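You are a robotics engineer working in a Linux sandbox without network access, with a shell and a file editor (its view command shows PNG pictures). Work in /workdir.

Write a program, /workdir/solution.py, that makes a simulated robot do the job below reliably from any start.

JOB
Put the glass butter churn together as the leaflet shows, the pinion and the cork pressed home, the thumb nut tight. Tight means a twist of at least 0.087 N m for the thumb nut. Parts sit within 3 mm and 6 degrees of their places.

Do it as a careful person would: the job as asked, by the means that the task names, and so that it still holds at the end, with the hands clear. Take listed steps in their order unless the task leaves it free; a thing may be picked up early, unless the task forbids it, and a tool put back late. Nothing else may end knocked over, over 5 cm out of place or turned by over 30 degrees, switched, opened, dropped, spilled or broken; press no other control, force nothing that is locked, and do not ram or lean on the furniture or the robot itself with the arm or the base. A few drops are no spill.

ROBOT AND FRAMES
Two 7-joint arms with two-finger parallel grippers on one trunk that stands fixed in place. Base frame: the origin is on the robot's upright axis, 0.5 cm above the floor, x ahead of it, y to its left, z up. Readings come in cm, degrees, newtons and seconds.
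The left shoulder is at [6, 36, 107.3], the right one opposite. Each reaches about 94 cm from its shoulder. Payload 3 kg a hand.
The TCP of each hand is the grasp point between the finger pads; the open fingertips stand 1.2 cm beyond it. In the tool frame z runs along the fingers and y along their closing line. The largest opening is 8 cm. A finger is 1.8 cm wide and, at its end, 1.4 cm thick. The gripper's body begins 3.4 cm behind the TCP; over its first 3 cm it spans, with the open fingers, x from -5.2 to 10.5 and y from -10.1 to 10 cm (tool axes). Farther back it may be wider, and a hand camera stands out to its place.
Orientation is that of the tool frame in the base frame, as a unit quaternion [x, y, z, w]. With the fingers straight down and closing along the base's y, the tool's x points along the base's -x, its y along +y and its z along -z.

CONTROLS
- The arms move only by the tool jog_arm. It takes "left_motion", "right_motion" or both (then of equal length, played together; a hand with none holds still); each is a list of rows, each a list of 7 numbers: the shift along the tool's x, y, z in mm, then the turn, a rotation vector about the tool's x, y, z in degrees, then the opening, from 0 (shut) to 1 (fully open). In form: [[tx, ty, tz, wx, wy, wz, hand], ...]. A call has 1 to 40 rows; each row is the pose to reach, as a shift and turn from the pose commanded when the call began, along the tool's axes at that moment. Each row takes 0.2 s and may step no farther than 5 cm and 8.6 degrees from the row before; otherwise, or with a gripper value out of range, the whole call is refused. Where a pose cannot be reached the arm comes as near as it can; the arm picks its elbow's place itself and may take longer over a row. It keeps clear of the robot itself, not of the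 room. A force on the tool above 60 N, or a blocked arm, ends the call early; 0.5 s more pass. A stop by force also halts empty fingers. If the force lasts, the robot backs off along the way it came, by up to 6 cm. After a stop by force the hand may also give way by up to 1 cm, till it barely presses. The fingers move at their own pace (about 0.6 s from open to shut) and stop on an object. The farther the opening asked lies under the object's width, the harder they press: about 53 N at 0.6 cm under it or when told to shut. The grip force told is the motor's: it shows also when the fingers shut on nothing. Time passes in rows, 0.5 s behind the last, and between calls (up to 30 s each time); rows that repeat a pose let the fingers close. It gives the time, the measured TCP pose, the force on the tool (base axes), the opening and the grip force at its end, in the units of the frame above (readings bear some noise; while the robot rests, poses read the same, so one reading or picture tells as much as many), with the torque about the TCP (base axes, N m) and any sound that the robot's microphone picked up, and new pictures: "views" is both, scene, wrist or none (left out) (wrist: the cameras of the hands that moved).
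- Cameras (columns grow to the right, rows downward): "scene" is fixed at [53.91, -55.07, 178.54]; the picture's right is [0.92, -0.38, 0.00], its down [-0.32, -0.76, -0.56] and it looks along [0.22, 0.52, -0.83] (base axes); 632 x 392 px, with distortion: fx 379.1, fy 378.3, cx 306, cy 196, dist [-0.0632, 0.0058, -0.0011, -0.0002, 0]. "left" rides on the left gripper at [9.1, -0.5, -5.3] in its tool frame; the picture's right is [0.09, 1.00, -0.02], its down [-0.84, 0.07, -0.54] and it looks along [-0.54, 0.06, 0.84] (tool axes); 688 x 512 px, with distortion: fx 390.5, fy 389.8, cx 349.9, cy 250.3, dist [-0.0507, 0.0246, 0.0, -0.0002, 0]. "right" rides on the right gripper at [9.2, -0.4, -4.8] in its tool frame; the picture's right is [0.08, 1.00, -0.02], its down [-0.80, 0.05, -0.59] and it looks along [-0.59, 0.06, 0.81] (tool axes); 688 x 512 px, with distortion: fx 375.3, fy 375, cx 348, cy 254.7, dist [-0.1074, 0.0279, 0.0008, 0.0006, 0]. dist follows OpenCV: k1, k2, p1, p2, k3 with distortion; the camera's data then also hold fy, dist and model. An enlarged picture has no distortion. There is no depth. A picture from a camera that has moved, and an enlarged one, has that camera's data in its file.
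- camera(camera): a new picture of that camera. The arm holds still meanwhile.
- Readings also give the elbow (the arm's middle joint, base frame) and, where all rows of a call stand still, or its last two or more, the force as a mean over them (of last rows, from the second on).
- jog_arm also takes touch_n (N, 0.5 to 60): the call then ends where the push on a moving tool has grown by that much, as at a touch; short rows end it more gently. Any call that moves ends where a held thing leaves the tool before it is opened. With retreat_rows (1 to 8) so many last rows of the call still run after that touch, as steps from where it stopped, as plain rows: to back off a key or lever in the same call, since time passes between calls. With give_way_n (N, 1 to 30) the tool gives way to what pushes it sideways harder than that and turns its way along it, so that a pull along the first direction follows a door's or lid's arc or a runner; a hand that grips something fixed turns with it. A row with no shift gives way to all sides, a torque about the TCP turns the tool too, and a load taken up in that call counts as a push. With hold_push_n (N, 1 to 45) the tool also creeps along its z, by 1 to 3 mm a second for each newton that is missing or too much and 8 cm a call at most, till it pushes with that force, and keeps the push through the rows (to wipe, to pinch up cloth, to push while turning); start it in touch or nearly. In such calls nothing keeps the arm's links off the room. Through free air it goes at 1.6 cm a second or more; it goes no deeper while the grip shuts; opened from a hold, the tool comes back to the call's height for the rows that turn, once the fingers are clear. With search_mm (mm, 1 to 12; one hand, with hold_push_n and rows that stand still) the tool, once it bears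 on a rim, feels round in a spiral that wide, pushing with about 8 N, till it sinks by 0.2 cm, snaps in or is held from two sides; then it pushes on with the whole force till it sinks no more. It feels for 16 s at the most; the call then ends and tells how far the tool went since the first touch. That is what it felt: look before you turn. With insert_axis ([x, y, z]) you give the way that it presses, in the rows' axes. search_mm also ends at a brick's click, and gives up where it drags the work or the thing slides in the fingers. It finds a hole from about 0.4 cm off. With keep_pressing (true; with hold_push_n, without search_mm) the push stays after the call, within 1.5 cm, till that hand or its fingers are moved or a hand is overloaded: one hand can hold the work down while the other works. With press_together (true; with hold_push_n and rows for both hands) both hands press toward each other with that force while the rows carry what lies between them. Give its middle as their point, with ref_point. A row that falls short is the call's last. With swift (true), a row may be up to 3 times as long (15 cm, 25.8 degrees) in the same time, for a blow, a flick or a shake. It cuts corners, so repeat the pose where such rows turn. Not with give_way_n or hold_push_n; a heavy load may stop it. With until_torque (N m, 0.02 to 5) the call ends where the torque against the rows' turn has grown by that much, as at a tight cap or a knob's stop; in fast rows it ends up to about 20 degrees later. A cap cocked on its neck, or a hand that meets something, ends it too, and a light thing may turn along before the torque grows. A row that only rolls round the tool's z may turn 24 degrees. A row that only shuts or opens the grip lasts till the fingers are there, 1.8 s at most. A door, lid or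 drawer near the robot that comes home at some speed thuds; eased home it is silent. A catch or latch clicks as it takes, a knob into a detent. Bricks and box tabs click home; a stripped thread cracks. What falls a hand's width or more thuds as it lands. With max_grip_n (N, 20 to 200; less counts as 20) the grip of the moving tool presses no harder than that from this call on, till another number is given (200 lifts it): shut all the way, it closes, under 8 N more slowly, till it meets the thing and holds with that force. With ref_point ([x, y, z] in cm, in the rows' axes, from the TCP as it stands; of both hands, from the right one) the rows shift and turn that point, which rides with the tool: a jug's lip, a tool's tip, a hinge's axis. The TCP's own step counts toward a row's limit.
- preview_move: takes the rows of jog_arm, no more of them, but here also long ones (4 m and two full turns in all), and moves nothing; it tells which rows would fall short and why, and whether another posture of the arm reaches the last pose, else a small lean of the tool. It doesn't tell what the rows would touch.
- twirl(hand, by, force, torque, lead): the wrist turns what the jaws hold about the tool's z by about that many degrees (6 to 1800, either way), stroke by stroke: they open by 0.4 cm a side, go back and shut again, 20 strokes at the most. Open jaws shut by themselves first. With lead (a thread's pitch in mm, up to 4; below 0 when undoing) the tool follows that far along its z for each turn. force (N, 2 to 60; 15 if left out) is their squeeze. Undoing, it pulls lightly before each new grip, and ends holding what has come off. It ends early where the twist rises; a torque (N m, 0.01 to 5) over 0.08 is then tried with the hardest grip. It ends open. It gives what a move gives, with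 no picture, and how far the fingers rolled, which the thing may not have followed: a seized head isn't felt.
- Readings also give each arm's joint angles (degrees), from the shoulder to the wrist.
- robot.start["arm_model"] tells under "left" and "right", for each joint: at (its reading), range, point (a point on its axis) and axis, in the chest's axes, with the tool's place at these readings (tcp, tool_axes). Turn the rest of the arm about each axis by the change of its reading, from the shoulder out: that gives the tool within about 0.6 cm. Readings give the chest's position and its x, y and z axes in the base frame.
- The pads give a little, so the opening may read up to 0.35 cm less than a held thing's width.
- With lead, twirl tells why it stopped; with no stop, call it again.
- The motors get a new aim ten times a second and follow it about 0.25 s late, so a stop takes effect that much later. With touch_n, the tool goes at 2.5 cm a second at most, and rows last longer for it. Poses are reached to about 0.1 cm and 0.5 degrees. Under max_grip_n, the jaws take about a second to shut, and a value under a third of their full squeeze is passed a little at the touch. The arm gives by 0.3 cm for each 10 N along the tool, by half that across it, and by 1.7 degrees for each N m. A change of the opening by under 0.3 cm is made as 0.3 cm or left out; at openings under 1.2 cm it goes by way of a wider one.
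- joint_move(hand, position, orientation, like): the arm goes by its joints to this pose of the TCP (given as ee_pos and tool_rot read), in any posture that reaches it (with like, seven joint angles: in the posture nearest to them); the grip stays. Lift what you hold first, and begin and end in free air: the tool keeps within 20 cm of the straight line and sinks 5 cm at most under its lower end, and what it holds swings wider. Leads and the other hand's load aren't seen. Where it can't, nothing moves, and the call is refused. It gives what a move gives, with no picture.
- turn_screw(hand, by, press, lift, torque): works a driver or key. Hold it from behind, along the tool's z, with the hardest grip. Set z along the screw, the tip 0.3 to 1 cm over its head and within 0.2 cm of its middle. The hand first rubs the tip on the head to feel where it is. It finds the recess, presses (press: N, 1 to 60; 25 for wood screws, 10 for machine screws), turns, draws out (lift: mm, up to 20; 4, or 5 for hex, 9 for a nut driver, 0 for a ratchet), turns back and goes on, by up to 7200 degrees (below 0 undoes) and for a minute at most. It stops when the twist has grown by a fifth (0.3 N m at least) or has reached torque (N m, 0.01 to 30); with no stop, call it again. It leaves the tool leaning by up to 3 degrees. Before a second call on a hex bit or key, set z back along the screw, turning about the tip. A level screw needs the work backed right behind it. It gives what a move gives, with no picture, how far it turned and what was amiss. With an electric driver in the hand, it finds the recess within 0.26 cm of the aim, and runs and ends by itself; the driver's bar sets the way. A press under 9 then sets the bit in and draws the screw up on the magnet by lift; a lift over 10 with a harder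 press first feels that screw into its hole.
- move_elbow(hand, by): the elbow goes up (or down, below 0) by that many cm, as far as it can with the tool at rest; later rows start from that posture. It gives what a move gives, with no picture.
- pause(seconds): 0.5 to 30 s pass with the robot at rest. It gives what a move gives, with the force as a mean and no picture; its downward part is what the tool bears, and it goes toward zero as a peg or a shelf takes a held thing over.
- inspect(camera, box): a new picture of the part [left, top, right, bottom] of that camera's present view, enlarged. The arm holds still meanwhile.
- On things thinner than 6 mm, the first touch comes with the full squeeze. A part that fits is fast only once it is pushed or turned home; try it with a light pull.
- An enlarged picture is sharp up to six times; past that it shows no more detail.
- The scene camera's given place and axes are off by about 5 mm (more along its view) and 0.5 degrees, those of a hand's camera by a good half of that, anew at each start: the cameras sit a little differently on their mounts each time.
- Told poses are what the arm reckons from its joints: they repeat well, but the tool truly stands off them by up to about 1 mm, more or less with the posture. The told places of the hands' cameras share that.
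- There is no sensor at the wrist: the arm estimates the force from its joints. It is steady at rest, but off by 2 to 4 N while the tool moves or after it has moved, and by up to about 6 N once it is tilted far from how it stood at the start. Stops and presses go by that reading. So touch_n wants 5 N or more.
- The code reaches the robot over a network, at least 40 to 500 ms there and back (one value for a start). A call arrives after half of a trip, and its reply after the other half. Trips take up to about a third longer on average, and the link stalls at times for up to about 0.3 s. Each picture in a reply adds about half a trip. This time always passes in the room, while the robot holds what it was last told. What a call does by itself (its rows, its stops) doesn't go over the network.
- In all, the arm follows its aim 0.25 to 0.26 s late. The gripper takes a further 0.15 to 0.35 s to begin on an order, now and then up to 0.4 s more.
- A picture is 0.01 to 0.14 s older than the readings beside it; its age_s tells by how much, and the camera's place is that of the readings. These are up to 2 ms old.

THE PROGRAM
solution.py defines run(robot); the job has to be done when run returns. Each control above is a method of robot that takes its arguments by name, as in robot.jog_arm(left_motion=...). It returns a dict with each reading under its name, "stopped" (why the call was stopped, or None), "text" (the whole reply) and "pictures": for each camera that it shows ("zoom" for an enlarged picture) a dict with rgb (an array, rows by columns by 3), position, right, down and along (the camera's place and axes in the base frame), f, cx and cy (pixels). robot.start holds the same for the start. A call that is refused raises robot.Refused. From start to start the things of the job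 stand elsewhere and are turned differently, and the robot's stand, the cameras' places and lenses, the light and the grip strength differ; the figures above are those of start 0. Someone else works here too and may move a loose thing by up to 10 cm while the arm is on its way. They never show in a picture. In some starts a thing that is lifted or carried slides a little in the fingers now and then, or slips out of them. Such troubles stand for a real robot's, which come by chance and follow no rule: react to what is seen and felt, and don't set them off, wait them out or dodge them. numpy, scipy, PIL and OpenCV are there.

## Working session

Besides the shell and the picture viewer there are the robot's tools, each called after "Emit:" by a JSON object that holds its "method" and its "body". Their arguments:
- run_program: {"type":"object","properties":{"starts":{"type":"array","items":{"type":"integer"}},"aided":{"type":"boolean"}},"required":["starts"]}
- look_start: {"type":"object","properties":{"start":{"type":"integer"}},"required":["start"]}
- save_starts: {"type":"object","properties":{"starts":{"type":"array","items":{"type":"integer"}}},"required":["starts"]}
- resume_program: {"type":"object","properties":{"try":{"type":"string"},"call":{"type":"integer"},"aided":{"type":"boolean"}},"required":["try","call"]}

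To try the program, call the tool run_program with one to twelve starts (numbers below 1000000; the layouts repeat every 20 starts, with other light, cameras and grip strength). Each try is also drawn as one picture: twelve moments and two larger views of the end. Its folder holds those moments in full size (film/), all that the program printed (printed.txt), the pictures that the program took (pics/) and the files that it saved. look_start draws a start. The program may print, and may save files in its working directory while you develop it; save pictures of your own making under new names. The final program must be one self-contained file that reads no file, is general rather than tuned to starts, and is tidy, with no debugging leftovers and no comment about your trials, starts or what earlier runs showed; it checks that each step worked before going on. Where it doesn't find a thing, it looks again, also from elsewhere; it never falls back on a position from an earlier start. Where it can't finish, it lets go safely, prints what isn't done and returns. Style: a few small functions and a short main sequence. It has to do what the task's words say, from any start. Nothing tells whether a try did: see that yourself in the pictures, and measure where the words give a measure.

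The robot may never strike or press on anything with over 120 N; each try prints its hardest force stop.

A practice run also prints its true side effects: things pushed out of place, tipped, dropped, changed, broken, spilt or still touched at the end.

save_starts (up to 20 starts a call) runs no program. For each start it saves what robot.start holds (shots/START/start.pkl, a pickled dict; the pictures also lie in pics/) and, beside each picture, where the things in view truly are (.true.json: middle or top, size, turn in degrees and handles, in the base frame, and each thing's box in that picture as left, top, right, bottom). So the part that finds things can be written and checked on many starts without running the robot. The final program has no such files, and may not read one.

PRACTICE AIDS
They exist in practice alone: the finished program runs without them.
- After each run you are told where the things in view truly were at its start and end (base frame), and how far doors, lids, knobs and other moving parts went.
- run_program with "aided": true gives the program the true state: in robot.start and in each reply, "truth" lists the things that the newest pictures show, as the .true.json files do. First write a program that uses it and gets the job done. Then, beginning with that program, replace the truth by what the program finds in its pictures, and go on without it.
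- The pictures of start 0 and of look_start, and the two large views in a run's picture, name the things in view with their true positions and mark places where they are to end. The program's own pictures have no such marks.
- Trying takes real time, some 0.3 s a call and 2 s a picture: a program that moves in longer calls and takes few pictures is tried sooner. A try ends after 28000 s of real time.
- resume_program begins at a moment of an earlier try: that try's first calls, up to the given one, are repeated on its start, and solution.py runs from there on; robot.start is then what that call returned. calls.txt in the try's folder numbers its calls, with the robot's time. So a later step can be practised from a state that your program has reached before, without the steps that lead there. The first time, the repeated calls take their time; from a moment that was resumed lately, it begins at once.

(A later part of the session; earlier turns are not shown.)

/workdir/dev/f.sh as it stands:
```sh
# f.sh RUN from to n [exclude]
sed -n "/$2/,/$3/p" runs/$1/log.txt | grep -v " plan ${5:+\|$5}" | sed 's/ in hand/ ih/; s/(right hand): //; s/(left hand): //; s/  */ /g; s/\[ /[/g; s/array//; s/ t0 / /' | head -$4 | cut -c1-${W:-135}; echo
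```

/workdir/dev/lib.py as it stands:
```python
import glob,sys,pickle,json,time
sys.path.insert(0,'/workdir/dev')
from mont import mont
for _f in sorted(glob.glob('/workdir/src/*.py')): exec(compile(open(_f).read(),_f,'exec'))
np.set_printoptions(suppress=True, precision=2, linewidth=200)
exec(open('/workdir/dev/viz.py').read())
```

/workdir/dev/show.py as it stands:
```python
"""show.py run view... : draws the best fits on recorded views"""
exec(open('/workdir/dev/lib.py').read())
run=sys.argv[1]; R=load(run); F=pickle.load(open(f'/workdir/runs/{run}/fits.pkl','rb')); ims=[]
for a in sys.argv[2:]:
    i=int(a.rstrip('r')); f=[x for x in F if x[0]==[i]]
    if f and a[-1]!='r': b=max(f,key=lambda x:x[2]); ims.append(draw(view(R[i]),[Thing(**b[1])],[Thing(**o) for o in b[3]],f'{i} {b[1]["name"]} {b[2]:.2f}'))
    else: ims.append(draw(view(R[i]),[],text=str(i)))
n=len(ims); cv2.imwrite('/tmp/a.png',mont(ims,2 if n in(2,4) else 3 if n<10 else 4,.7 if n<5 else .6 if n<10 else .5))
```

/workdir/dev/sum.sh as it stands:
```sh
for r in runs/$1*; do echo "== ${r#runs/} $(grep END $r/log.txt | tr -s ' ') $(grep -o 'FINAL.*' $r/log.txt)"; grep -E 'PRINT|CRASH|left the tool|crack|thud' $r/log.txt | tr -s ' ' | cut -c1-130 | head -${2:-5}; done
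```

Emit:
{"method": "run_program", "body": {"starts": [78,84,87,88,89,90,91,92,93,94,95,96], "aided": true}}

```text
start 78: the program ran to its end; ended at 956 s after 733 calls; force stops 0; side effects: none; picture: runs/038_start78/film.png
truly, at the start (base frame, cm): butter churn jar middle [70.9, 13.2, 89.8], turned -119.0 degrees; churn paddle middle [63.6, 42.6, 92.2], turned 121.0 degrees; churn lid middle [63.5, 31.9, 87.3], turned -25.0 degrees; crank wheel middle [69.5, -15.0, 88.5], turned 143.0 degrees; steel washer middle [71.2, -23.2, 85.7], turned -7.0 degrees; cork bung middle [73.3, -6.6, 85.8], turned 155.0 degrees; brass pinion middle [63.4, -8.0, 85.4], turned -75.0 degrees; thumb nut middle [62.1, -21.2, 85.4], turned -131.0 degrees; churn gear board middle [67.8, -14.8, 84.6], turned -97.0 degrees; churn lid board middle [63.4, 34.7, 85.3], turned -86.0 degrees; apple ring middle [84.8, -7.3, 84.0], turned 6.0 degrees; apple ring middle [85.9, -14.3, 84.0], turned 6.0 degrees; breakfast bowl middle [83.4, 30.5, 87.2], turned 6.0 degrees; apple ring middle [83.6, -0.4, 84.0], turned -174.0 degrees
truly, at the end (base frame, cm): butter churn jar middle [71.6, 14.5, 89.8], turned -131.0 degrees; churn paddle middle [71.7, 14.5, 92.2], turned 83.0 degrees; churn lid middle [71.7, 14.5, 97.7], turned -14.0 degrees; crank wheel middle [75.4, 13.5, 101.0], turned -35.0 degrees; cork bung middle [69.1, 15.2, 96.9], turned 107.0 degrees; brass pinion middle [71.7, 14.5, 99.0], turned -87.0 degrees; thumb nut middle [75.4, 13.6, 100.3], turned -171.0 degrees; churn lid board middle [63.4, 34.7, 85.3], turned -86.0 degrees; lettuce heart middle [79.6, 58.3, 86.0], turned 5.0 degrees; churn gear board middle [67.8, -14.8, 84.6],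 turned -97.0 degrees; lettuce heart middle [78.8, 66.3, 86.2], turned 5.0 degrees; salad tray middle [79.3, 62.8, 84.4], turned -84.0 degrees; breakfast bowl middle [83.4, 30.5, 87.2], turned 6.0 degrees; apple ring middle [85.9, -14.3, 84.0], turned 6.0 degrees
truly, parts that move: kitchen scale tare button slides from 0 (shut) to 2 (open) mm: -0 at the start, -0 to -0 on the way, -0 at the end; salad spinner crank turns from 0 (shut) to 360 (open) degrees: -0 at the start, -0 to -0 on the way, -0 at the end; fruit dryer top tray slides from 0 (shut) to 154 (open) mm: 0 at the start, 0 to 0 on the way, 0 at the end; fruit dryer heat dial turns from 0 (shut) to 210 (open) degrees: 0 at the start, 0 to 0 on the way, 0 at the end; larder cupboard drawer slides from 0 (shut) to 559 (open) mm: 0 at the start, 0 to 0 on the way, 0 at the end; fruit dryer bottom tray slides from 0 (shut) to 154 (open) mm: 0 at the start, 0 to 0 on the way, 0 at the end; fruit dryer middle tray slides from 0 (shut) to 154 (open) mm: 0 at the start, 0 to 0 on the way, 0 at the end

start 84: the program ran to its end; ended at 801 s after 546 calls; force stops 0; side effects: none; picture: runs/038_start84/film.png
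truly, at the start (base frame, cm): butter churn jar middle [73.7, 1.4, 91.0], turned -18.0 degrees; churn paddle middle [72.2, 28.6, 93.7], turned 87.0 degrees; churn lid middle [68.4, 17.0, 88.4], turned -150.0 degrees; crank wheel middle [73.2, -22.8, 89.7], turned 145.0 degrees; steel washer middle [75.3, -31.2, 86.7], turned -5.0 degrees; cork bung middle [76.7, -14.0, 86.8], turned 43.0 degrees; brass pinion middle [66.3, -12.2, 86.4], turned 133.0 degrees; thumb nut middle [67.5, -28.6, 86.4], turned -39.0 degrees; churn lid board middle [70.5, 24.6, 86.2], turned -93.0 degrees; churn gear board middle [71.4, -22.7, 85.5], turned -95.0 degrees
truly, at the end (base frame, cm): butter churn jar middle [73.8, 2.5, 91.0], turned -28.0 degrees; churn paddle middle [73.8, 2.5, 93.7], turned 56.0 degrees; churn lid middle [73.8, 2.6, 99.5], turned -29.0 degrees; crank wheel middle [77.4, 0.7, 103.0], turned -28.0 degrees; cork bung middle [71.5, 3.9, 98.7], turned 4.0 degrees; brass pinion middle [73.8, 2.5, 100.9], turned 131.0 degrees; thumb nut middle [77.3, 0.7, 102.3], turned 137.0 degrees; churn gear board middle [71.4, -22.7, 85.5], turned -95.0 degrees; churn lid board middle [70.5, 24.6, 86.2], turned -93.0 degrees; lettuce heart middle [90.8, 47.6, 86.9], turned 0.0 degrees; lettuce heart middle [90.7, 55.1, 87.1], turned 0.0 degrees; salad tray middle [90.8, 52.0, 85.3], turned -90.0 degrees; apple ring middle [90.0, -26.0, 84.9], turned 0.0 degrees; apple ring middle [89.5, -19.0, 84.9], turned 0.0 degrees
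truly, parts that move: linen unit top drawer slides from 0 (shut) to 564 (open) mm: 0 at the start, 0 to 0 on the way, 0 at the end; kitchen scale tare button slides from 0 (shut) to 2 (open) mm: -0 at the start, -0 to -0 on the way, -0 at the end; larder cupboard drawer slides from 0 (shut) to 564 (open) mm: 0 at the start, 0 to 0 on the way, 0 at the end; fruit dryer top tray slides from 0 (shut) to 161 (open) mm: 0 at the start, 0 to 0 on the way, 0 at the end; fruit dryer heat dial turns from 0 (shut) to 210 (open) degrees: 0 at the start, 0 to 0 on the way, 0 at the end; fruit dryer middle tray slides from 0 (shut) to 161 (open) mm: 0 at the start, 0 to 0 on the way, 0 at the end; fruit dryer bottom tray slides from 0 (shut) to 161 (open) mm: 0 at the start, 0 to 0 on the way, 0 at the end

start 87: the program ran to its end; ended at 920 s after 671 calls; force stops 0; side effects: none; picture: runs/038_start87/film.png
truly, at the start (base frame, cm): butter churn jar middle [72.3, 1.1, 93.3], turned 23.0 degrees; churn paddle middle [71.8, 36.4, 96.0], turned -74.0 degrees; churn lid middle [66.6, 23.2, 90.7], turned 20.0 degrees; crank wheel middle [69.5, -22.4, 92.0], turned 150.0 degrees; steel washer middle [72.5, -30.9, 88.9], turned 0.0 degrees; cork bung middle [72.4, -13.0, 89.1], turned 36.0 degrees; brass pinion middle [61.8, -13.0, 88.7], turned 116.0 degrees; thumb nut middle [62.5, -32.5, 88.6], turned -176.0 degrees; churn gear board middle [67.7, -22.4, 87.8], turned -90.0 degrees; churn lid board middle [69.4, 29.5, 88.5], turned -94.0 degrees
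truly, at the end (base frame, cm): butter churn jar middle [72.7, 2.8, 93.3], turned 13.0 degrees; churn paddle middle [72.7, 2.8, 96.0], turned -114.0 degrees; churn lid middle [72.8, 2.8, 101.9], turned -21.0 degrees; crank wheel middle [76.6, 1.4, 105.4], turned -3.0 degrees; cork bung middle [84.4, -15.7, 88.1], turned -140.0 degrees; brass pinion middle [72.7, 2.8, 103.1], turned 113.0 degrees; thumb nut middle [76.6, 1.4, 104.7], turned -161.0 degrees; churn lid board middle [69.4, 29.5, 88.5], turned -94.0 degrees; churn gear board middle [73.7, -20.6, 88.2], turned -103.0 degrees; apple ring middle [85.2, -26.3, 87.1], turned -3.0 degrees; lettuce heart middle [90.0, 48.2, 89.2], turned -3.0 degrees; lettuce heart middle [90.3, 55.9, 89.4], turned -3.0 degrees; apple ring middle [85.2, -19.3, 87.1], turned -4.0 degrees; salad tray middle [90.3, 52.7, 87.5], turned -93.0 degrees; apple ring middle [85.1, -11.7, 87.1], turned -2.0 degrees
truly, parts that move: linen unit top drawer slides from 0 (shut) to 573 (open) mm: 0 at the start, 0 to 0 on the way, 0 at the end; fruit dryer top tray slides from 0 (shut) to 169 (open) mm: 0 at the start, 0 to 0 on the way, 0 at the end; fruit dryer heat dial turns from 0 (shut) to 210 (open) degrees: 0 at the start, 0 to 0 on the way, 0 at the end; larder cupboard drawer slides from 0 (shut) to 573 (open) mm: 0 at the start, 0 to 0 on the way, 0 at the end; fruit dryer middle tray slides from 0 (shut) to 169 (open) mm: 0 at the start, 0 to 0 on the way, 0 at the end; fruit dryer bottom tray slides from 0 (shut) to 169 (open) mm: 0 at the start, 0 to 0 on the way, 0 at the end

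start 88: the program ran to its end; ended at 1106 s after 669 calls; force stops 0; side effects: none; picture: runs/038_start88/film.png
truly, at the start (base frame, cm): butter churn jar middle [75.7, -1.8, 97.9], turned 17.0 degrees; churn paddle middle [69.6, 40.9, 100.4], turned -165.0 degrees; churn lid middle [65.0, 23.1, 95.3], turned -114.0 degrees; crank wheel middle [71.6, -24.2, 96.7], turned 146.0 degrees; steel washer middle [74.3, -34.3, 93.7], turned -4.0 degrees; cork bung middle [75.8, -13.6, 93.8], turned 146.0 degrees; brass pinion middle [65.1, -16.4, 93.4], turned 22.0 degrees; thumb nut middle [64.6, -30.5, 93.4], turned 25.0 degrees; churn lid board middle [68.6, 30.8, 93.3], turned -93.0 degrees
truly, at the end (base frame, cm): butter churn jar middle [75.1, -0.7, 97.9], turned 8.0 degrees; churn paddle middle [75.1, -0.7, 100.4], turned 154.0 degrees; churn lid middle [75.2, -0.6, 106.1], turned -1.0 degrees; crank wheel middle [79.9, -0.6, 109.5], turned 4.0 degrees; cork bung middle [71.9, -0.5, 105.3], turned 111.0 degrees; brass pinion middle [75.1, -0.6, 107.3], turned 21.0 degrees; thumb nut middle [79.9, -0.7, 108.8], turned -85.0 degrees; churn gear board middle [69.5, -24.1, 92.6], turned -94.0 degrees; churn lid board middle [68.6, 30.8, 93.3], turned -93.0 degrees; apple ring middle [87.1, -28.4, 91.9], turned 177.0 degrees; lettuce heart middle [92.0, 51.9, 94.4], turned -2.0 degrees; apple ring middle [87.0, -20.7, 92.0], turned -3.0 degrees; lettuce heart middle [92.2, 59.5, 94.6], turned -3.0 degrees; salad tray middle [92.3, 56.5, 92.5], turned -93.0 degrees
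truly, parts that move: linen unit top drawer slides from 0 (shut) to 615 (open) mm: 0 at the start, 0 to 0 on the way, 0 at the end; kitchen scale tare button slides from 0 (shut) to 2 (open) mm: -0 at the start, -0 to -0 on the way, -0 at the end; fruit dryer heat dial turns from 0 (shut) to 210 (open) degrees: 0 at the start, 0 to 0 on the way, 0 at the end; fruit dryer top tray slides from 0 (shut) to 171 (open) mm: 0 at the start, 0 to 0 on the way, 0 at the end; fruit dryer middle tray slides from 0 (shut) to 171 (open) mm: 0 at the start, 0 to 0 on the way, 0 at the end; larder cupboard drawer slides from 0 (shut) to 615 (open) mm: 0 at the start, 0 to 0 on the way, 0 at the end; fruit dryer bottom tray slides from 0 (shut) to 171 (open) mm: 0 at the start, 0 to 0 on the way, 0 at the end

start 89: the program ran to its end; ended at 942 s after 556 calls; force stops 0; side effects: none; picture: runs/038_start89/film.png
truly, at the start (base frame, cm): butter churn jar middle [68.0, 8.9, 90.4], turned 125.0 degrees; churn paddle middle [69.1, 41.1, 93.0], turned -65.0 degrees; churn lid middle [68.0, 27.9, 87.7], turned -139.0 degrees; crank wheel middle [74.0, -14.1, 89.1], turned 153.0 degrees; steel washer middle [77.2, -21.8, 86.0], turned 3.0 degrees; cork bung middle [76.2, -5.3, 86.2], turned 3.0 degrees; brass pinion middle [68.5, -5.7, 85.8], turned -40.0 degrees; thumb nut middle [67.8, -24.5, 85.7], turned 16.0 degrees; churn gear board middle [72.4, -14.3, 84.9], turned -87.0 degrees; churn lid board middle [68.0, 34.5, 85.6], turned -85.0 degrees
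truly, at the end (base frame, cm): butter churn jar middle [68.4, 11.1, 90.4], turned 116.0 degrees; churn paddle middle [68.3, 11.0, 93.0], turned -106.0 degrees; churn lid middle [68.4, 11.0, 98.8], turned -26.0 degrees; crank wheel middle [71.8, 9.4, 102.2], turned -20.0 degrees; cork bung middle [66.0, 12.1, 98.0], turned -41.0 degrees; brass pinion middle [68.3, 11.0, 100.0], turned -31.0 degrees; thumb nut middle [71.7, 9.4, 101.5], turned -3.0 degrees; churn lid board middle [68.0, 34.4, 85.6], turned -85.0 degrees; churn gear board middle [72.4, -14.2, 84.9], turned -86.0 degrees; lettuce heart middle [86.3, 54.0, 86.4], turned 3.0 degrees; lettuce heart middle [85.9, 61.8, 86.6], turned 2.0 degrees; salad tray middle [86.3, 58.6, 84.7], turned -87.0 degrees; apple ring middle [88.8, -19.4, 84.2], turned -177.0 degrees; breakfast bowl middle [88.7, 25.8, 87.2], turned 3.0 degrees
truly, parts that move: kitchen scale tare button slides from 0 (shut) to 2 (open) mm: -0 at the start, -0 to -0 on the way, -0 at the end; salad spinner crank turns from 0 (shut) to 360 (open) degrees: -0 at the start, -0 to -0 on the way, -0 at the end; larder cupboard drawer slides from 0 (shut) to 565 (open) mm: 0 at the start, 0 to 0 on the way, 0 at the end; linen unit second drawer slides from 0 (shut) to 565 (open) mm: 0 at the start, 0 to 0 on the way, 0 at the end; fruit dryer heat dial turns from 0 (shut) to 210 (open) degrees: 0 at the start, 0 to 0 on the way, 0 at the end; fruit dryer top tray slides from 0 (shut) to 162 (open) mm: 0 at the start, 0 to 0 on the way, 0 at the end; fruit dryer middle tray slides from 0 (shut) to 162 (open) mm: 0 at the start, 0 to 0 on the way, 0 at the end; fruit dryer bottom tray slides from 0 (shut) to 162 (open) mm: 0 at the start, 0 to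 0 on the way, 0 at the end

start 90: the program ran to its end; ended at 680 s after 500 calls; force stops 0; side effects: none; picture: runs/038_start90/film.png
truly, at the start (base frame, cm): butter churn jar middle [73.8, -3.5, 91.8], turned -166.0 degrees; churn paddle middle [79.6, 23.2, 94.5], turned 20.0 degrees; churn lid middle [73.5, 14.3, 89.1], turned -83.0 degrees; crank wheel middle [73.5, -27.8, 90.4], turned 107.0 degrees; steel washer middle [78.0, -36.3, 87.3], turned -166.0 degrees; cork bung middle [77.3, -18.4, 87.5], turned 57.0 degrees; brass pinion middle [68.5, -17.9, 87.0], turned -131.0 degrees; thumb nut middle [67.6, -34.5, 87.0], turned 120.0 degrees; churn lid board middle [74.6, 18.1, 86.8], turned -100.0 degrees; churn gear board middle [72.8, -28.1, 86.1], turned -88.0 degrees
truly, at the end (base frame, cm): butter churn jar middle [73.8, -1.8, 91.8], turned 177.0 degrees; churn paddle middle [73.8, -1.8, 94.5], turned -20.0 degrees; churn lid middle [73.9, -1.6, 100.5], turned -3.0 degrees; crank wheel middle [78.1, -1.8, 104.0], turned -5.0 degrees; cork bung middle [71.1, -1.5, 99.6], turned 44.0 degrees; brass pinion middle [73.9, -1.7, 101.7], turned 161.0 degrees; thumb nut middle [78.0, -1.9, 103.3], turned -62.0 degrees; churn gear board middle [72.8, -28.1, 86.1], turned -88.0 degrees; churn lid board middle [74.6, 18.1, 86.8], turned -100.0 degrees; lettuce heart middle [94.0, 50.0, 87.8], turned -1.0 degrees; lettuce heart middle [94.0, 42.6, 87.6], turned 1.0 degrees; apple ring middle [92.8, -32.2, 85.4], turned 0.0 degrees; apple ring middle [92.4, -25.1, 85.4], turned 0.0 degrees; salad tray middle [94.1, 47.1, 85.8], turned -90.0 degrees
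truly, parts that move: linen unit top drawer slides from 0 (shut) to 574 (open) mm: 0 at the start, 0 to 0 on the way, 0 at the end; kitchen scale tare button slides from 0 (shut) to 2 (open) mm: -0 at the start, -0 to -0 on the way, -0 at the end; salad spinner crank turns from 0 (shut) to 360 (open) degrees: -0 at the start, -0 to -0 on the way, -0 at the end; fruit dryer heat dial turns from 0 (shut) to 210 (open) degrees: 0 at the start, 0 to 0 on the way, 0 at the end; larder cupboard drawer slides from 0 (shut) to 574 (open) mm: 0 at the start, 0 to 0 on the way, 0 at the end; fruit dryer top tray slides from 0 (shut) to 174 (open) mm: 0 at the start, 0 to 0 on the way, 0 at the end; fruit dryer middle tray slides from 0 (shut) to 174 (open) mm: 0 at the start, 0 to 0 on the way, 0 at the end; fruit dryer bottom tray slides from 0 (shut) to 174 (open) mm: 0 at the start, 0 to 0 on the way, 0 at the end

start 91: the program ran to its end; ended at 766 s after 522 calls; force stops 0; side effects: none; picture: runs/038_start91/film.png
truly, at the start (base frame, cm): butter churn jar middle [68.3, 12.2, 103.6], turned -138.0 degrees; churn paddle middle [70.9, 49.5, 106.4], turned -65.0 degrees; churn lid middle [65.2, 40.3, 100.7], turned 7.0 degrees; crank wheel middle [74.1, -16.8, 102.2], turned 158.0 degrees; steel washer middle [78.4, -25.4, 98.9], turned 8.0 degrees; cork bung middle [75.8, -6.5, 99.0], turned -40.0 degrees; brass pinion middle [67.5, -8.7, 98.6], turned 50.0 degrees; thumb nut middle [70.3, -25.9, 98.5], turned -20.0 degrees; churn gear board middle [72.2, -17.1, 97.6], turned -82.0 degrees; churn lid board middle [68.7, 43.4, 98.4], turned -105.0 degrees
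truly, at the end (base frame, cm): butter churn jar middle [68.0, 13.8, 103.6], turned -151.0 degrees; churn paddle middle [68.0, 13.8, 106.4], turned -111.0 degrees; churn lid middle [68.0, 13.8, 112.8], turned -26.0 degrees; crank wheel middle [72.0, 11.9, 116.5], turned -15.0 degrees; cork bung middle [65.2, 15.1, 111.9], turned -82.0 degrees; brass pinion middle [68.0, 13.8, 114.1], turned 90.0 degrees; thumb nut middle [71.9, 11.9, 115.8], turned 91.0 degrees; churn lid board middle [68.7, 43.4, 98.4], turned -105.0 degrees; churn gear board middle [72.2, -17.1, 97.6], turned -82.0 degrees; lettuce heart middle [84.8, 67.4, 99.4], turned 8.0 degrees; breakfast bowl middle [89.6, 35.3, 100.1], turned 6.0 degrees; salad tray middle [84.3, 72.5, 97.4], turned -84.0 degrees; lettuce heart middle [83.8, 75.9, 99.7], turned 6.0 degrees
truly, parts that move: kitchen scale tare button slides from 0 (shut) to 2 (open) mm: -0 at the start, -0 to -0 on the way, -0 at the end; salad spinner crank turns from 0 (shut) to 360 (open) degrees: -0 at the start, -0 to -0 on the way, -0 at the end; larder cupboard drawer slides from 0 (shut) to 645 (open) mm: 0 at the start, 0 to 0 on the way, 0 at the end; fruit dryer heat dial turns from 0 (shut) to 210 (open) degrees: 0 at the start, 0 to 0 on the way, 0 at the end; linen unit second drawer slides from 0 (shut) to 645 (open) mm: 0 at the start, 0 to 0 on the way, 0 at the end; fruit dryer bottom tray slides from 0 (shut) to 196 (open) mm: 0 at the start, 0 to 0 on the way, 0 at the end; fruit dryer middle tray slides from 0 (shut) to 196 (open) mm: 0 at the start, 0 to 0 on the way, 0 at the end; fruit dryer top tray slides from 0 (shut) to 196 (open) mm: 0 at the start, 0 to 0 on the way, 0 at the end

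start 92: the program ran to its end; ended at 720 s after 575 calls; force stops 0; side effects: none; picture: runs/038_start92/film.png
truly, at the start (base frame, cm): butter churn jar middle [66.1, 1.3, 100.5], turned -69.0 degrees; churn paddle middle [69.2, 36.4, 103.1], turned 125.0 degrees; churn lid middle [64.9, 20.4, 97.9], turned -4.0 degrees; crank wheel middle [70.9, -26.6, 99.2], turned 47.0 degrees; steel washer middle [75.5, -35.2, 96.2], turned 2.0 degrees; cork bung middle [74.9, -16.1, 96.3], turned 2.0 degrees; brass pinion middle [66.9, -15.7, 95.9], turned 75.0 degrees; thumb nut middle [65.9, -37.4, 95.9], turned 106.0 degrees; churn lid board middle [68.3, 27.0, 95.7], turned -97.0 degrees; breakfast bowl middle [90.2, 18.5, 97.9], turned -2.0 degrees; churn gear board middle [70.2, -26.3, 95.0], turned -88.0 degrees
truly, at the end (base frame, cm): butter churn jar middle [67.0, 3.0, 100.5], turned -97.0 degrees; churn paddle middle [67.0, 3.0, 103.1], turned 65.0 degrees; churn lid middle [67.0, 3.0, 108.9], turned -41.0 degrees; crank wheel middle [70.4, 0.1, 112.3], turned -73.0 degrees; steel washer middle [70.4, 0.3, 110.6], turned -74.0 degrees; cork bung middle [68.9, -14.2, 96.2], turned 70.0 degrees; brass pinion middle [67.0, 3.0, 110.1], turned 72.0 degrees; thumb nut middle [70.3, 0.2, 111.6], turned -117.0 degrees; churn gear board middle [70.1, -26.0, 95.0], turned -88.0 degrees; churn lid board middle [68.3, 27.0, 95.7], turned -97.0 degrees; apple ring middle [86.3, -31.0, 94.4], turned -2.0 degrees; lettuce heart middle [90.1, 49.4, 97.0], turned 0.0 degrees; apple ring middle [86.1, -23.2, 94.4], turned 178.0 degrees; lettuce heart middle [90.3, 58.1, 97.2], turned -3.0 degrees; salad tray middle [90.5, 54.7, 94.9], turned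 -92.0 degrees; apple ring middle [85.8, -15.4, 94.4], turned -2.0 degrees
truly, parts that move: kitchen scale tare button slides from 0 (shut) to 2 (open) mm: -0 at the start, -0 to -0 on the way, -0 at the end; larder cupboard drawer slides from 0 (shut) to 620 (open) mm: 0 at the start, 0 to 0 on the way, 0 at the end; fruit dryer heat dial turns from 0 (shut) to 210 (open) degrees: 0 at the start, 0 to 0 on the way, 0 at the end; fruit dryer bottom tray slides from 0 (shut) to 168 (open) mm: 0 at the start, 0 to 0 on the way, 0 at the end; fruit dryer top tray slides from 0 (shut) to 168 (open) mm: 0 at the start, 0 to 0 on the way, 0 at the end; fruit dryer middle tray slides from 0 (shut) to 168 (open) mm: 0 at the start, 0 to 0 on the way, 0 at the end

start 93: the program ran to its end; ended at 731 s after 567 calls; force stops 0; side effects: none; picture: runs/038_start93/film.png
truly, at the start (base frame, cm): butter churn jar middle [80.8, -9.3, 91.0], turned -133.0 degrees; churn paddle middle [79.2, 23.3, 93.4], turned 158.0 degrees; churn lid middle [75.7, 11.6, 88.6], turned -33.0 degrees; crank wheel middle [77.5, -35.2, 89.9], turned 143.0 degrees; steel washer middle [79.3, -44.0, 87.1], turned -7.0 degrees; cork bung middle [81.5, -26.3, 87.2], turned -7.0 degrees; brass pinion middle [73.1, -28.4, 86.8], turned -28.0 degrees; thumb nut middle [71.8, -42.7, 86.8], turned 178.0 degrees; churn lid board middle [77.7, 18.6, 86.7], turned -90.0 degrees; churn gear board middle [75.7, -35.0, 86.0], turned -97.0 degrees
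truly, at the end (base frame, cm): butter churn jar middle [81.4, -7.0, 91.0], turned -151.0 degrees; churn paddle middle [81.4, -7.0, 93.4], turned 121.0 degrees; churn lid middle [81.3, -7.0, 98.7], turned -25.0 degrees; crank wheel middle [85.1, -8.9, 101.9], turned -24.0 degrees; cork bung middle [78.8, -5.8, 98.0], turned -42.0 degrees; brass pinion middle [81.4, -7.0, 99.8], turned -31.0 degrees; thumb nut middle [85.0, -8.8, 101.3], turned -140.0 degrees; churn gear board middle [75.7, -35.0, 86.0], turned -97.0 degrees; churn lid board middle [77.7, 18.6, 86.7], turned -90.0 degrees; apple ring middle [94.0, -35.8, 85.4], turned 177.0 degrees; apple ring middle [93.9, -28.8, 85.5], turned -3.0 degrees
truly, parts that move: linen unit top drawer slides from 0 (shut) to 565 (open) mm: 0 at the start, 0 to 0 on the way, 0 at the end; salad spinner crank turns from 0 (shut) to 360 (open) degrees: -0 at the start, -0 to -0 on the way, -0 at the end; fruit dryer heat dial turns from 0 (shut) to 210 (open) degrees: 0 at the start, 0 to 0 on the way, 0 at the end; fruit dryer top tray slides from 0 (shut) to 149 (open) mm: 0 at the start, 0 to 0 on the way, 0 at the end; larder cupboard drawer slides from 0 (shut) to 565 (open) mm: 0 at the start, 0 to 0 on the way, 0 at the end; fruit dryer bottom tray slides from 0 (shut) to 149 (open) mm: 0 at the start, 0 to 0 on the way, 0 at the end; fruit dryer middle tray slides from 0 (shut) to 149 (open) mm: 0 at the start, 0 to 0 on the way, 0 at the end

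start 94: the program ran to its end; ended at 724 s after 528 calls; force stops 0; side effects: none; picture: runs/038_start94/film.png
truly, at the start (base frame, cm): butter churn jar middle [62.2, 7.8, 90.8], turned -133.0 degrees; churn paddle middle [68.1, 40.0, 93.2], turned -91.0 degrees; churn lid middle [66.2, 23.5, 88.4], turned -167.0 degrees; crank wheel middle [63.2, -19.4, 89.6], turned 144.0 degrees; steel washer middle [65.3, -28.0, 86.8], turned -6.0 degrees; cork bung middle [67.0, -10.4, 86.9], turned -130.0 degrees; brass pinion middle [56.5, -9.7, 86.6], turned -172.0 degrees; thumb nut middle [56.2, -29.3, 86.5], turned -111.0 degrees; churn gear board middle [61.5, -19.2, 85.7], turned -96.0 degrees; churn lid board middle [67.6, 31.2, 86.4], turned -89.0 degrees; apple ring middle [80.5, -24.2, 85.1], turned 174.0 degrees; apple ring middle [80.8, -17.0, 85.2], turned -6.0 degrees; apple ring middle [81.0, -9.9, 85.1], turned -6.0 degrees; fruit dryer top tray middle [99.6, -19.4, 102.1], slid to 0.0 (shut 0.0, open 15.6); fruit dryer heat dial middle [91.6, -18.6, 88.0], turned to 0.0 degrees (shut 0.0, open 210.0); apple ring middle [97.7, -25.9, 96.9], turned -6.0 degrees
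truly, at the end (base frame, cm): butter churn jar middle [63.5, 10.7, 90.8], turned -161.0 degrees; churn paddle middle [63.5, 10.8, 93.2], turned -149.0 degrees; churn lid middle [63.4, 10.7, 98.6], turned -37.0 degrees; crank wheel middle [66.7, 8.2, 101.8], turned -28.0 degrees; cork bung middle [61.2, 12.4, 97.8], turned 176.0 degrees; brass pinion middle [63.5, 10.7, 99.7], turned -156.0 degrees; thumb nut middle [66.7, 8.3, 101.2], turned 134.0 degrees; churn gear board middle [61.6, -19.2, 85.7], turned -95.0 degrees; churn lid board middle [67.6, 31.1, 86.4], turned -89.0 degrees; apple ring middle [80.5, -24.2, 85.1], turned 174.0 degrees; lettuce heart middle [88.7, 49.5, 87.4], turned -4.0 degrees; apple ring middle [80.8, -17.0, 85.2], turned -6.0 degrees; lettuce heart middle [89.3, 57.2, 87.6], turned -6.0 degrees; salad tray middle [89.3, 54.1, 85.5], turned -96.0 degrees; apple ring middle [81.0, -9.9, 85.1], turned -6.0 degrees; fruit dryer heat dial middle [91.6, -18.6, 88.0], turned to 0.0 degrees (shut 0.0, open 210.0)
truly, parts that move: fruit dryer top tray slides from 0 (shut) to 156 (open) mm: 0 at the start, 0 to 0 on the way, 0 at the end; fruit dryer heat dial turns from 0 (shut) to 210 (open) degrees: 0 at the start, 0 to 0 on the way, 0 at the end; linen unit top drawer slides from 0 (shut) to 570 (open) mm: 0 at the start, 0 to 0 on the way, 0 at the end; kitchen scale tare button slides from 0 (shut) to 2 (open) mm: -0 at the start, -0 to -0 on the way, -0 at the end; fruit dryer middle tray slides from 0 (shut) to 156 (open) mm: 0 at the start, 0 to 0 on the way, 0 at the end; fruit dryer bottom tray slides from 0 (shut) to 156 (open) mm: 0 at the start, 0 to 0 on the way, 0 at the end

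start 95: the program ran to its end; ended at 942 s after 654 calls; force stops 0; side effects: none; picture: runs/038_start95/film.png
truly, at the start (base frame, cm): butter churn jar middle [67.2, 14.2, 102.6], turned -99.0 degrees; churn paddle middle [67.3, 54.7, 105.4], turned 119.0 degrees; churn lid middle [66.2, 39.7, 99.7], turned 61.0 degrees; crank wheel middle [74.3, -12.3, 101.2], turned 153.0 degrees; steel washer middle [78.1, -22.3, 97.8], turned 5.0 degrees; cork bung middle [77.2, -1.1, 98.0], turned -129.0 degrees; brass pinion middle [67.8, -2.8, 97.6], turned 96.0 degrees; thumb nut middle [68.2, -19.7, 97.5], turned 171.0 degrees; churn gear board middle [72.2, -12.5, 96.6], turned -87.0 degrees; churn lid board middle [65.8, 48.1, 97.3], turned -83.0 degrees
truly, at the end (base frame, cm): butter churn jar middle [66.4, 17.6, 102.6], turned -117.0 degrees; churn paddle middle [67.0, 18.1, 105.8], turned 50.0 degrees; churn lid middle [66.5, 17.6, 112.1], turned -4.0 degrees; crank wheel middle [71.4, 17.1, 115.9], turned 4.0 degrees; steel washer middle [71.3, 17.2, 114.0], turned 39.0 degrees; cork bung middle [77.2, -1.1, 98.0], turned -129.0 degrees; brass pinion middle [66.3, 17.4, 113.4], turned 82.0 degrees; thumb nut middle [71.2, 17.2, 115.1], turned -58.0 degrees; churn lid board middle [65.8, 48.1, 97.3], turned -83.0 degrees; churn gear board middle [72.2, -12.5, 96.6], turned -87.0 degrees; breakfast bowl middle [88.7, 38.2, 99.4], turned 7.0 degrees; lettuce heart middle [83.8, 69.7, 98.2], turned 7.0 degrees
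truly, parts that move: linen unit top drawer slides from 0 (shut) to 639 (open) mm: 0 at the start, 0 to 0 on the way, 0 at the end; kitchen scale tare button slides from 0 (shut) to 2 (open) mm: -0 at the start, -0 to -0 on the way, -0 at the end; larder cupboard drawer slides from 0 (shut) to 639 (open) mm: 0 at the start, 0 to 0 on the way, 0 at the end; fruit dryer heat dial turns from 0 (shut) to 210 (open) degrees: 0 at the start, 0 to 0 on the way, 0 at the end; fruit dryer bottom tray slides from 0 (shut) to 167 (open) mm: 0 at the start, 0 to 0 on the way, 0 at the end; fruit dryer middle tray slides from 0 (shut) to 167 (open) mm: 0 at the start, 0 to 0 on the way, 0 at the end; fruit dryer top tray slides from 0 (shut) to 167 (open) mm: 0 at the start, 0 to 0 on the way, 0 at the end

start 96: the program ran to its end; ended at 734 s after 571 calls; force stops 0; side effects: none; picture: runs/038_start96/film.png
truly, at the start (base frame, cm): butter churn jar middle [67.9, -10.9, 101.8], turned -161.0 degrees; churn paddle middle [73.4, 20.7, 104.7], turned -81.0 degrees; churn lid middle [65.8, 8.5, 99.0], turned -146.0 degrees; crank wheel middle [68.8, -34.2, 100.4], turned 158.0 degrees; steel washer middle [73.1, -42.5, 97.1], turned 8.0 degrees; cork bung middle [70.3, -24.2, 97.3], turned 8.0 degrees; brass pinion middle [62.1, -25.7, 96.8], turned 168.0 degrees; thumb nut middle [64.0, -45.5, 96.8], turned 84.0 degrees; churn gear board middle [67.0, -34.6, 95.9], turned -82.0 degrees; churn lid board middle [70.0, 13.9, 96.6], turned -101.0 degrees
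truly, at the end (base frame, cm): butter churn jar middle [67.8, -9.1, 101.8], turned -173.0 degrees; churn paddle middle [67.8, -9.1, 104.7], turned -116.0 degrees; churn lid middle [67.8, -9.1, 111.0], turned -1.0 degrees; crank wheel middle [72.1, -9.1, 114.7], turned 8.0 degrees; cork bung middle [64.9, -9.0, 110.1], turned -17.0 degrees; brass pinion middle [67.8, -9.1, 112.3], turned 155.0 degrees; thumb nut middle [72.0, -9.2, 114.0], turned 67.0 degrees; churn gear board middle [67.0, -34.6, 95.9], turned -82.0 degrees; apple ring middle [84.6, -37.2, 95.2], turned -7.0 degrees; apple ring middle [84.3, -45.1, 95.1], turned -7.0 degrees; apple ring middle [85.0, -29.4, 95.1], turned -7.0 degrees; churn lid board middle [70.0, 13.9, 96.6], turned -101.0 degrees; lettuce heart middle [95.7, 44.5, 97.7], turned -7.0 degrees; fruit dryer heat dial middle [96.0, -39.1, 98.0], turned to 0.0 degrees (shut 0.0, open 210.0)
truly, parts that move: kitchen scale tare button slides from 0 (shut) to 2 (open) mm: -0 at the start, -0 to -0 on the way, -0 at the end; larder cupboard drawer slides from 0 (shut) to 627 (open) mm: 0 at the start, 0 to 0 on the way, 0 at the end; fruit dryer heat dial turns from 0 (shut) to 210 (open) degrees: 0 at the start, 0 to 0 on the way, 0 at the end; fruit dryer top tray slides from 0 (shut) to 180 (open) mm: 0 at the start, 0 to 0 on the way, 0 at the end; fruit dryer middle tray slides from 0 (shut) to 180 (open) mm: 0 at the start, 0 to 0 on the way, 0 at the end; fruit dryer bottom tray slides from 0 (shut) to 180 (open) mm: 0 at the start, 0 to 0 on the way, 0 at the end
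```

```bash
cd /workdir; bash dev/sum.sh 038 6 | sed 's/END cpu//; s/FINAL//' | cut -c1-175
```

```text
== 038_start78  955 #733  63 pics 195  pad 0.1/-0.0/0 lid 0.1/-0.1/0 pin 0.0/+0.1/0 whe 0.1/+0.1/0 was 0.0/+0.1/0 nut 0.0/+0.1/0 cor 0.1/+0.1/0
== 038_start84  800 #546  43 pics 128  pad 0.0/+0.0/0 lid 0.1/+0.0/0 pin 0.1/-0.0/0 whe 0.2/+0.0/0 was 0.1/+0.0/0 nut 0.1/+0.0/0 cor 0.1/+0.0/1
== 038_start87  919 #671  64 pics 173  pad 0.0/+0.0/0 lid 0.1/-0.0/0 pin 0.1/-0.0/0 whe 0.1/-0.0/0 was 0.1/+0.1/0 nut 0.1/+0.1/0 cor 24.1/-13.0/4
 808 #592 jog set() row 6 (right hand): the held thing left the tool heard: thud [ 72.36 -12.96 108.35] f [-1.6, -2.0, 2.4] gap 0.
 808 #592 PRINT trouble: the right hand did not arrive: stopped in row 6 (right hand): the held thing left the tool
 824 #608 PRINT trouble: the fingers met something on their way down
 842 #620 PRINT trouble: the fingers met something on their way down
 861 #632 PRINT trouble: the fingers met something on their way down
 878 #644 PRINT trouble: the fingers met something on their way down
== 038_start88 1100 #669  59 pics 173  pad 0.0/+0.0/0 lid 0.1/+0.0/0 pin 0.1/-0.1/0 whe 0.1/+0.0/0 was 0.0/-0.0/0 nut 0.0/+0.1/0 cor 0.0/-0.1/0
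== 038_start89  941 #556  47 pics 126  pad 0.1/+0.0/0 lid 0.1/-0.1/0 pin 0.1/-0.1/0 whe 0.1/-0.1/0 was 0.1/-0.1/0 nut 0.1/+0.0/0 cor 0.1/-0.1/1
 401 #255 PRINT trouble: the stud for the nut does not show
 427 #268 PRINT trouble: the nut is not where it was
== 038_start90  675 #500  41 pics 122  pad 0.0/-0.0/1 lid 0.2/-0.0/0 pin 0.1/-0.1/1 whe 0.1/+0.0/0 was 0.1/-0.0/0 nut 0.1/+0.1/0 cor 0.1/-0.0/1
== 038_start91  764 #522  53 pics 127  pad 0.0/+0.0/0 lid 0.0/+0.0/0 pin 0.0/-0.1/0 whe 0.1/-0.0/0 was 0.0/-0.0/0 nut 0.0/+0.0/0 cor 0.1/+0.0/0
== 038_start92  719 #575  57 pics 167  pad 0.0/+0.0/0 lid 0.0/-0.1/0 pin 0.0/+0.0/0 whe 0.1/+0.0/0 was 0.2/+0.1/0 nut 0.1/+0.1/0 cor 19.6/-12.1/90
 315 #268 PRINT trouble: the left hand does not get to its place
 326 #273 PRINT trouble: the pinion is not where it was
 330 #280 PRINT trouble: the wheel is not where it was
 657 #498 jog set() row 4 (right hand): the held thing left the tool [ 74.93 -16.28 109.95] f [1.0, 2.0, 0.9] gap 0.0
 657 #498 PRINT trouble: the right hand did not arrive: stopped in row 4 (right hand): the held thing left the tool
 668 #510 PRINT trouble: the cork is not where it was
== 038_start93  726 #567  51 pics 146  pad 0.0/-0.0/0 lid 0.1/-0.1/0 pin 0.1/-0.0/0 whe 0.2/+0.1/0 was 0.1/+0.1/0 nut 0.1/+0.1/0 cor 0.1/+0.1/0
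== 038_start94  720 #528  47 pics 134  pad 0.1/-0.0/0 lid 0.1/-0.0/0 pin 0.1/-0.1/0 whe 0.1/-0.0/0 was 0.1/-0.0/0 nut 0.1/+0.1/0 cor 0.0/-0.0/0
 159 #127 PRINT trouble: the pinion is not where it was
== 038_start95  940 #654  66 pics 165  pad 0.8/-0.1/7 lid 0.1/-0.2/3 pin 0.3/+0.1/7 whe 0.2/+0.2/3 was 0.1/+0.4/3 nut 0.1/+0.4/3 cor 23.6/-12.8/0
 47 #38 PRINT trouble: the paddle does not lie still
 61 #50 PRINT trouble: the paddle does not lie still
 777 #554 PRINT trouble: the pinion is not where it was
 793 #568 PRINT trouble: the left hand does not get to its place
 828 #585 PRINT trouble: the left hand does not get to its place
 854 #601 PRINT trouble: the left hand does not get to its place
== 038_start96  733 #571  45 pics 137  pad 0.0/+0.0/0 lid 0.0/-0.1/0 pin 0.0/-0.1/0 whe 0.1/+0.1/0 was 0.0/+0.1/0 nut 0.0/+0.1/0 cor 0.1/+0.0/0
 287 #246 PRINT trouble: the nut is not where it was
```

```bash
cd /workdir && for r in runs/038*; do echo -n "${r#runs/038_} "; grep "check_hold *cork" $r/log.txt | sed 's/.* t\([0-9.]*\) ERR\(\[[^]]*\]\).* t\([0-9]*\) q.* v\(.*\) gap \(.*\) in hand/t\1(\3) \2 v\4 \5/' | tr -s ' ' | head -2 | tr '\n' '|'; echo; done; W=150 bash dev/f.sh 038_start87 "install *cork" END 22; python3 dev/show.py 038_start87 $(grep "check_hold *cork" runs/038_start87/log.txt | head -1 | sed 's/.* v\[\([0-9]*\)\].*/\1/' | awk '{print $1-1, $1"r", $1+1"r", $1+5"r"}')
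```

```text
start78 t0.2(0) [ 0.02 -0. 0.02] v[191] 1.79 [-1.31 -0.02 1.8 ]|t0.4(0) [ 0.07 0.05 -0.05] v[194] 1.79 [-1.49 -0.02 2. ]|
start84 t0.1(0) [ 0.11 -0. 0.06] v[124] 1.88 [-1.42 -0.03 2.02]|t0.3(0) [ 0.08 -0.07 0.01] v[127] 1.88 [-1.4 0. 2.01]|
start87 t0.4(0) [-0.01 0.11 0.21] v[156] 1.92 [-1.34 -0.05 2. ]|
start88 t0.1(0) [0.01 0.09 0.11] v[169] 2.25 [-1.32 -0.04 1.98]|t0.1(0) [0.01 0.12 0.22] v[172] 2.23 [-1.34 0.01 2.02]|
start89 t0.1(0) [-0.06 0.02 -0.05] v[122] 1.8 [-1.39 0.01 2.02]|t0.3(0) [-0.07 0.04 -0.08] v[125] 1.8 [-1.4 -0.01 1.99]|
start90 t0.3(0) [ 0. -0.05 0.01] v[118] 1.94 [-1.32 -0.04 1.98]|t0.1(0) [-0.01 0.02 0.02] v[121] 1.94 [-1.4 -0.02 2.01]|
start91 t0.1(0) [0.04 0.02 0.09] v[123] 2.03 [-1.37 -0.01 1.99]|t0.3(0) [-0.01 0.02 0.1 ] v[126] 2.03 [-1.34 0.02 2.05]|
start92 t0.4(0) [ 0.02 -0.1 -0.14] v[121] 2.08 [-1.32 0.05 1.91]|
start93 t0.3(0) [-0. 0. -0.05] v[142] 1.93 [-1.38 0.01 1.9 ]|t0.2(0) [-0.02 0. -0.03] v[145] 1.93 [-1.37 -0.03 1.91]|
start94 t0.1(0) [-0.02 -0.03 -0.21] v[130] 1.9 [-1.35 -0.03 1.8 ]|t0.2(0) [-0.04 0.06 -0.19] v[133] 1.9 [-1.35 -0.03 1.77]|
start95 
start96 t0.3(0) [ 0.07 0.06 -0.03] v[133] 2.01 [-1.42 0.01 2. ]|t0.2(0) [-0.03 -0.01 0.03] v[136] 2.01 [-1.4 0.02 1.97]|
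 784 #578 > install cork
 788 #580 rest_at [56.98 48. 111.92] [-120.4, 54.2, 112.7, 139.0, -67.6, 44.4, -150.0] None
 788 #580 is_seated False 
 788 #580 > pick cork 19.06 35
 798 #583 glance cork[72.41 -12.94 88.19] y-0 t0.1 ERR[0.01 0.06 0.19] y-36 v154 (cork q0.91)
 800 #585 glance cork[72.41 -12.94 88.21] y-0 t0.3 ERR[0.01 0.06 0.21] y-36 v155 (cork q0.88)
 800 #585 examine cork[72.41 -12.94 88.18] y-0 t0.1 ERR[0.01 0.06 0.18] y-36 
 803 #588 settle 0.07 1
 806 #591 check_hold cork[72.39 -12.89 90.61] y-0 t0.4 ERR[-0.01 0.11 0.21] y-36 q0.87 v[156] gap 1.92 ih [-1.34 -0.05 2. ]
 806 #591 > thread_on cork -18.12
 808 #592 jog set() row 6 the held thing left the tool heard: thud [72.36 -12.96 108.35] f [-1.6, -2.0, 2.4] gap 0.0
 808 #592 PRINT trouble: the right hand did not arrive: stopped in row 6 the held thing left the tool
 808 #592 > recover 
 811 #594 > scan cork
 814 #598 glance v158 (cork q0.38) true [80.1, -14.7, 88.4] t6
 814 #599 glance v159 (cork q0.31) true [80.0, -14.9, 88.4] t5
 814 #600 glance cork[79.66 -14.76 87.84] y0 t0.0 ERR[-0.34 0.14 0.74] y24 t6 v160 (cork q0.80)
 814 #600 > install cork
 814 #600 is_seated False 
 814 #600 > pick cork 16.09 35
 820 #604 glance cork[79.71 -15.02 87.12] y0 t4.5 ERR[0.11 0.08 0.42] y51 t6 v161 (cork q0.94)
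 821 #606 glance cork[79.66 -15.02 87.01] y1 t3.5 ERR[0.06 0.08 0.31] y59 t5 v162 (cork q0.36) true [79.6, -15.1, 87.9] t5
```

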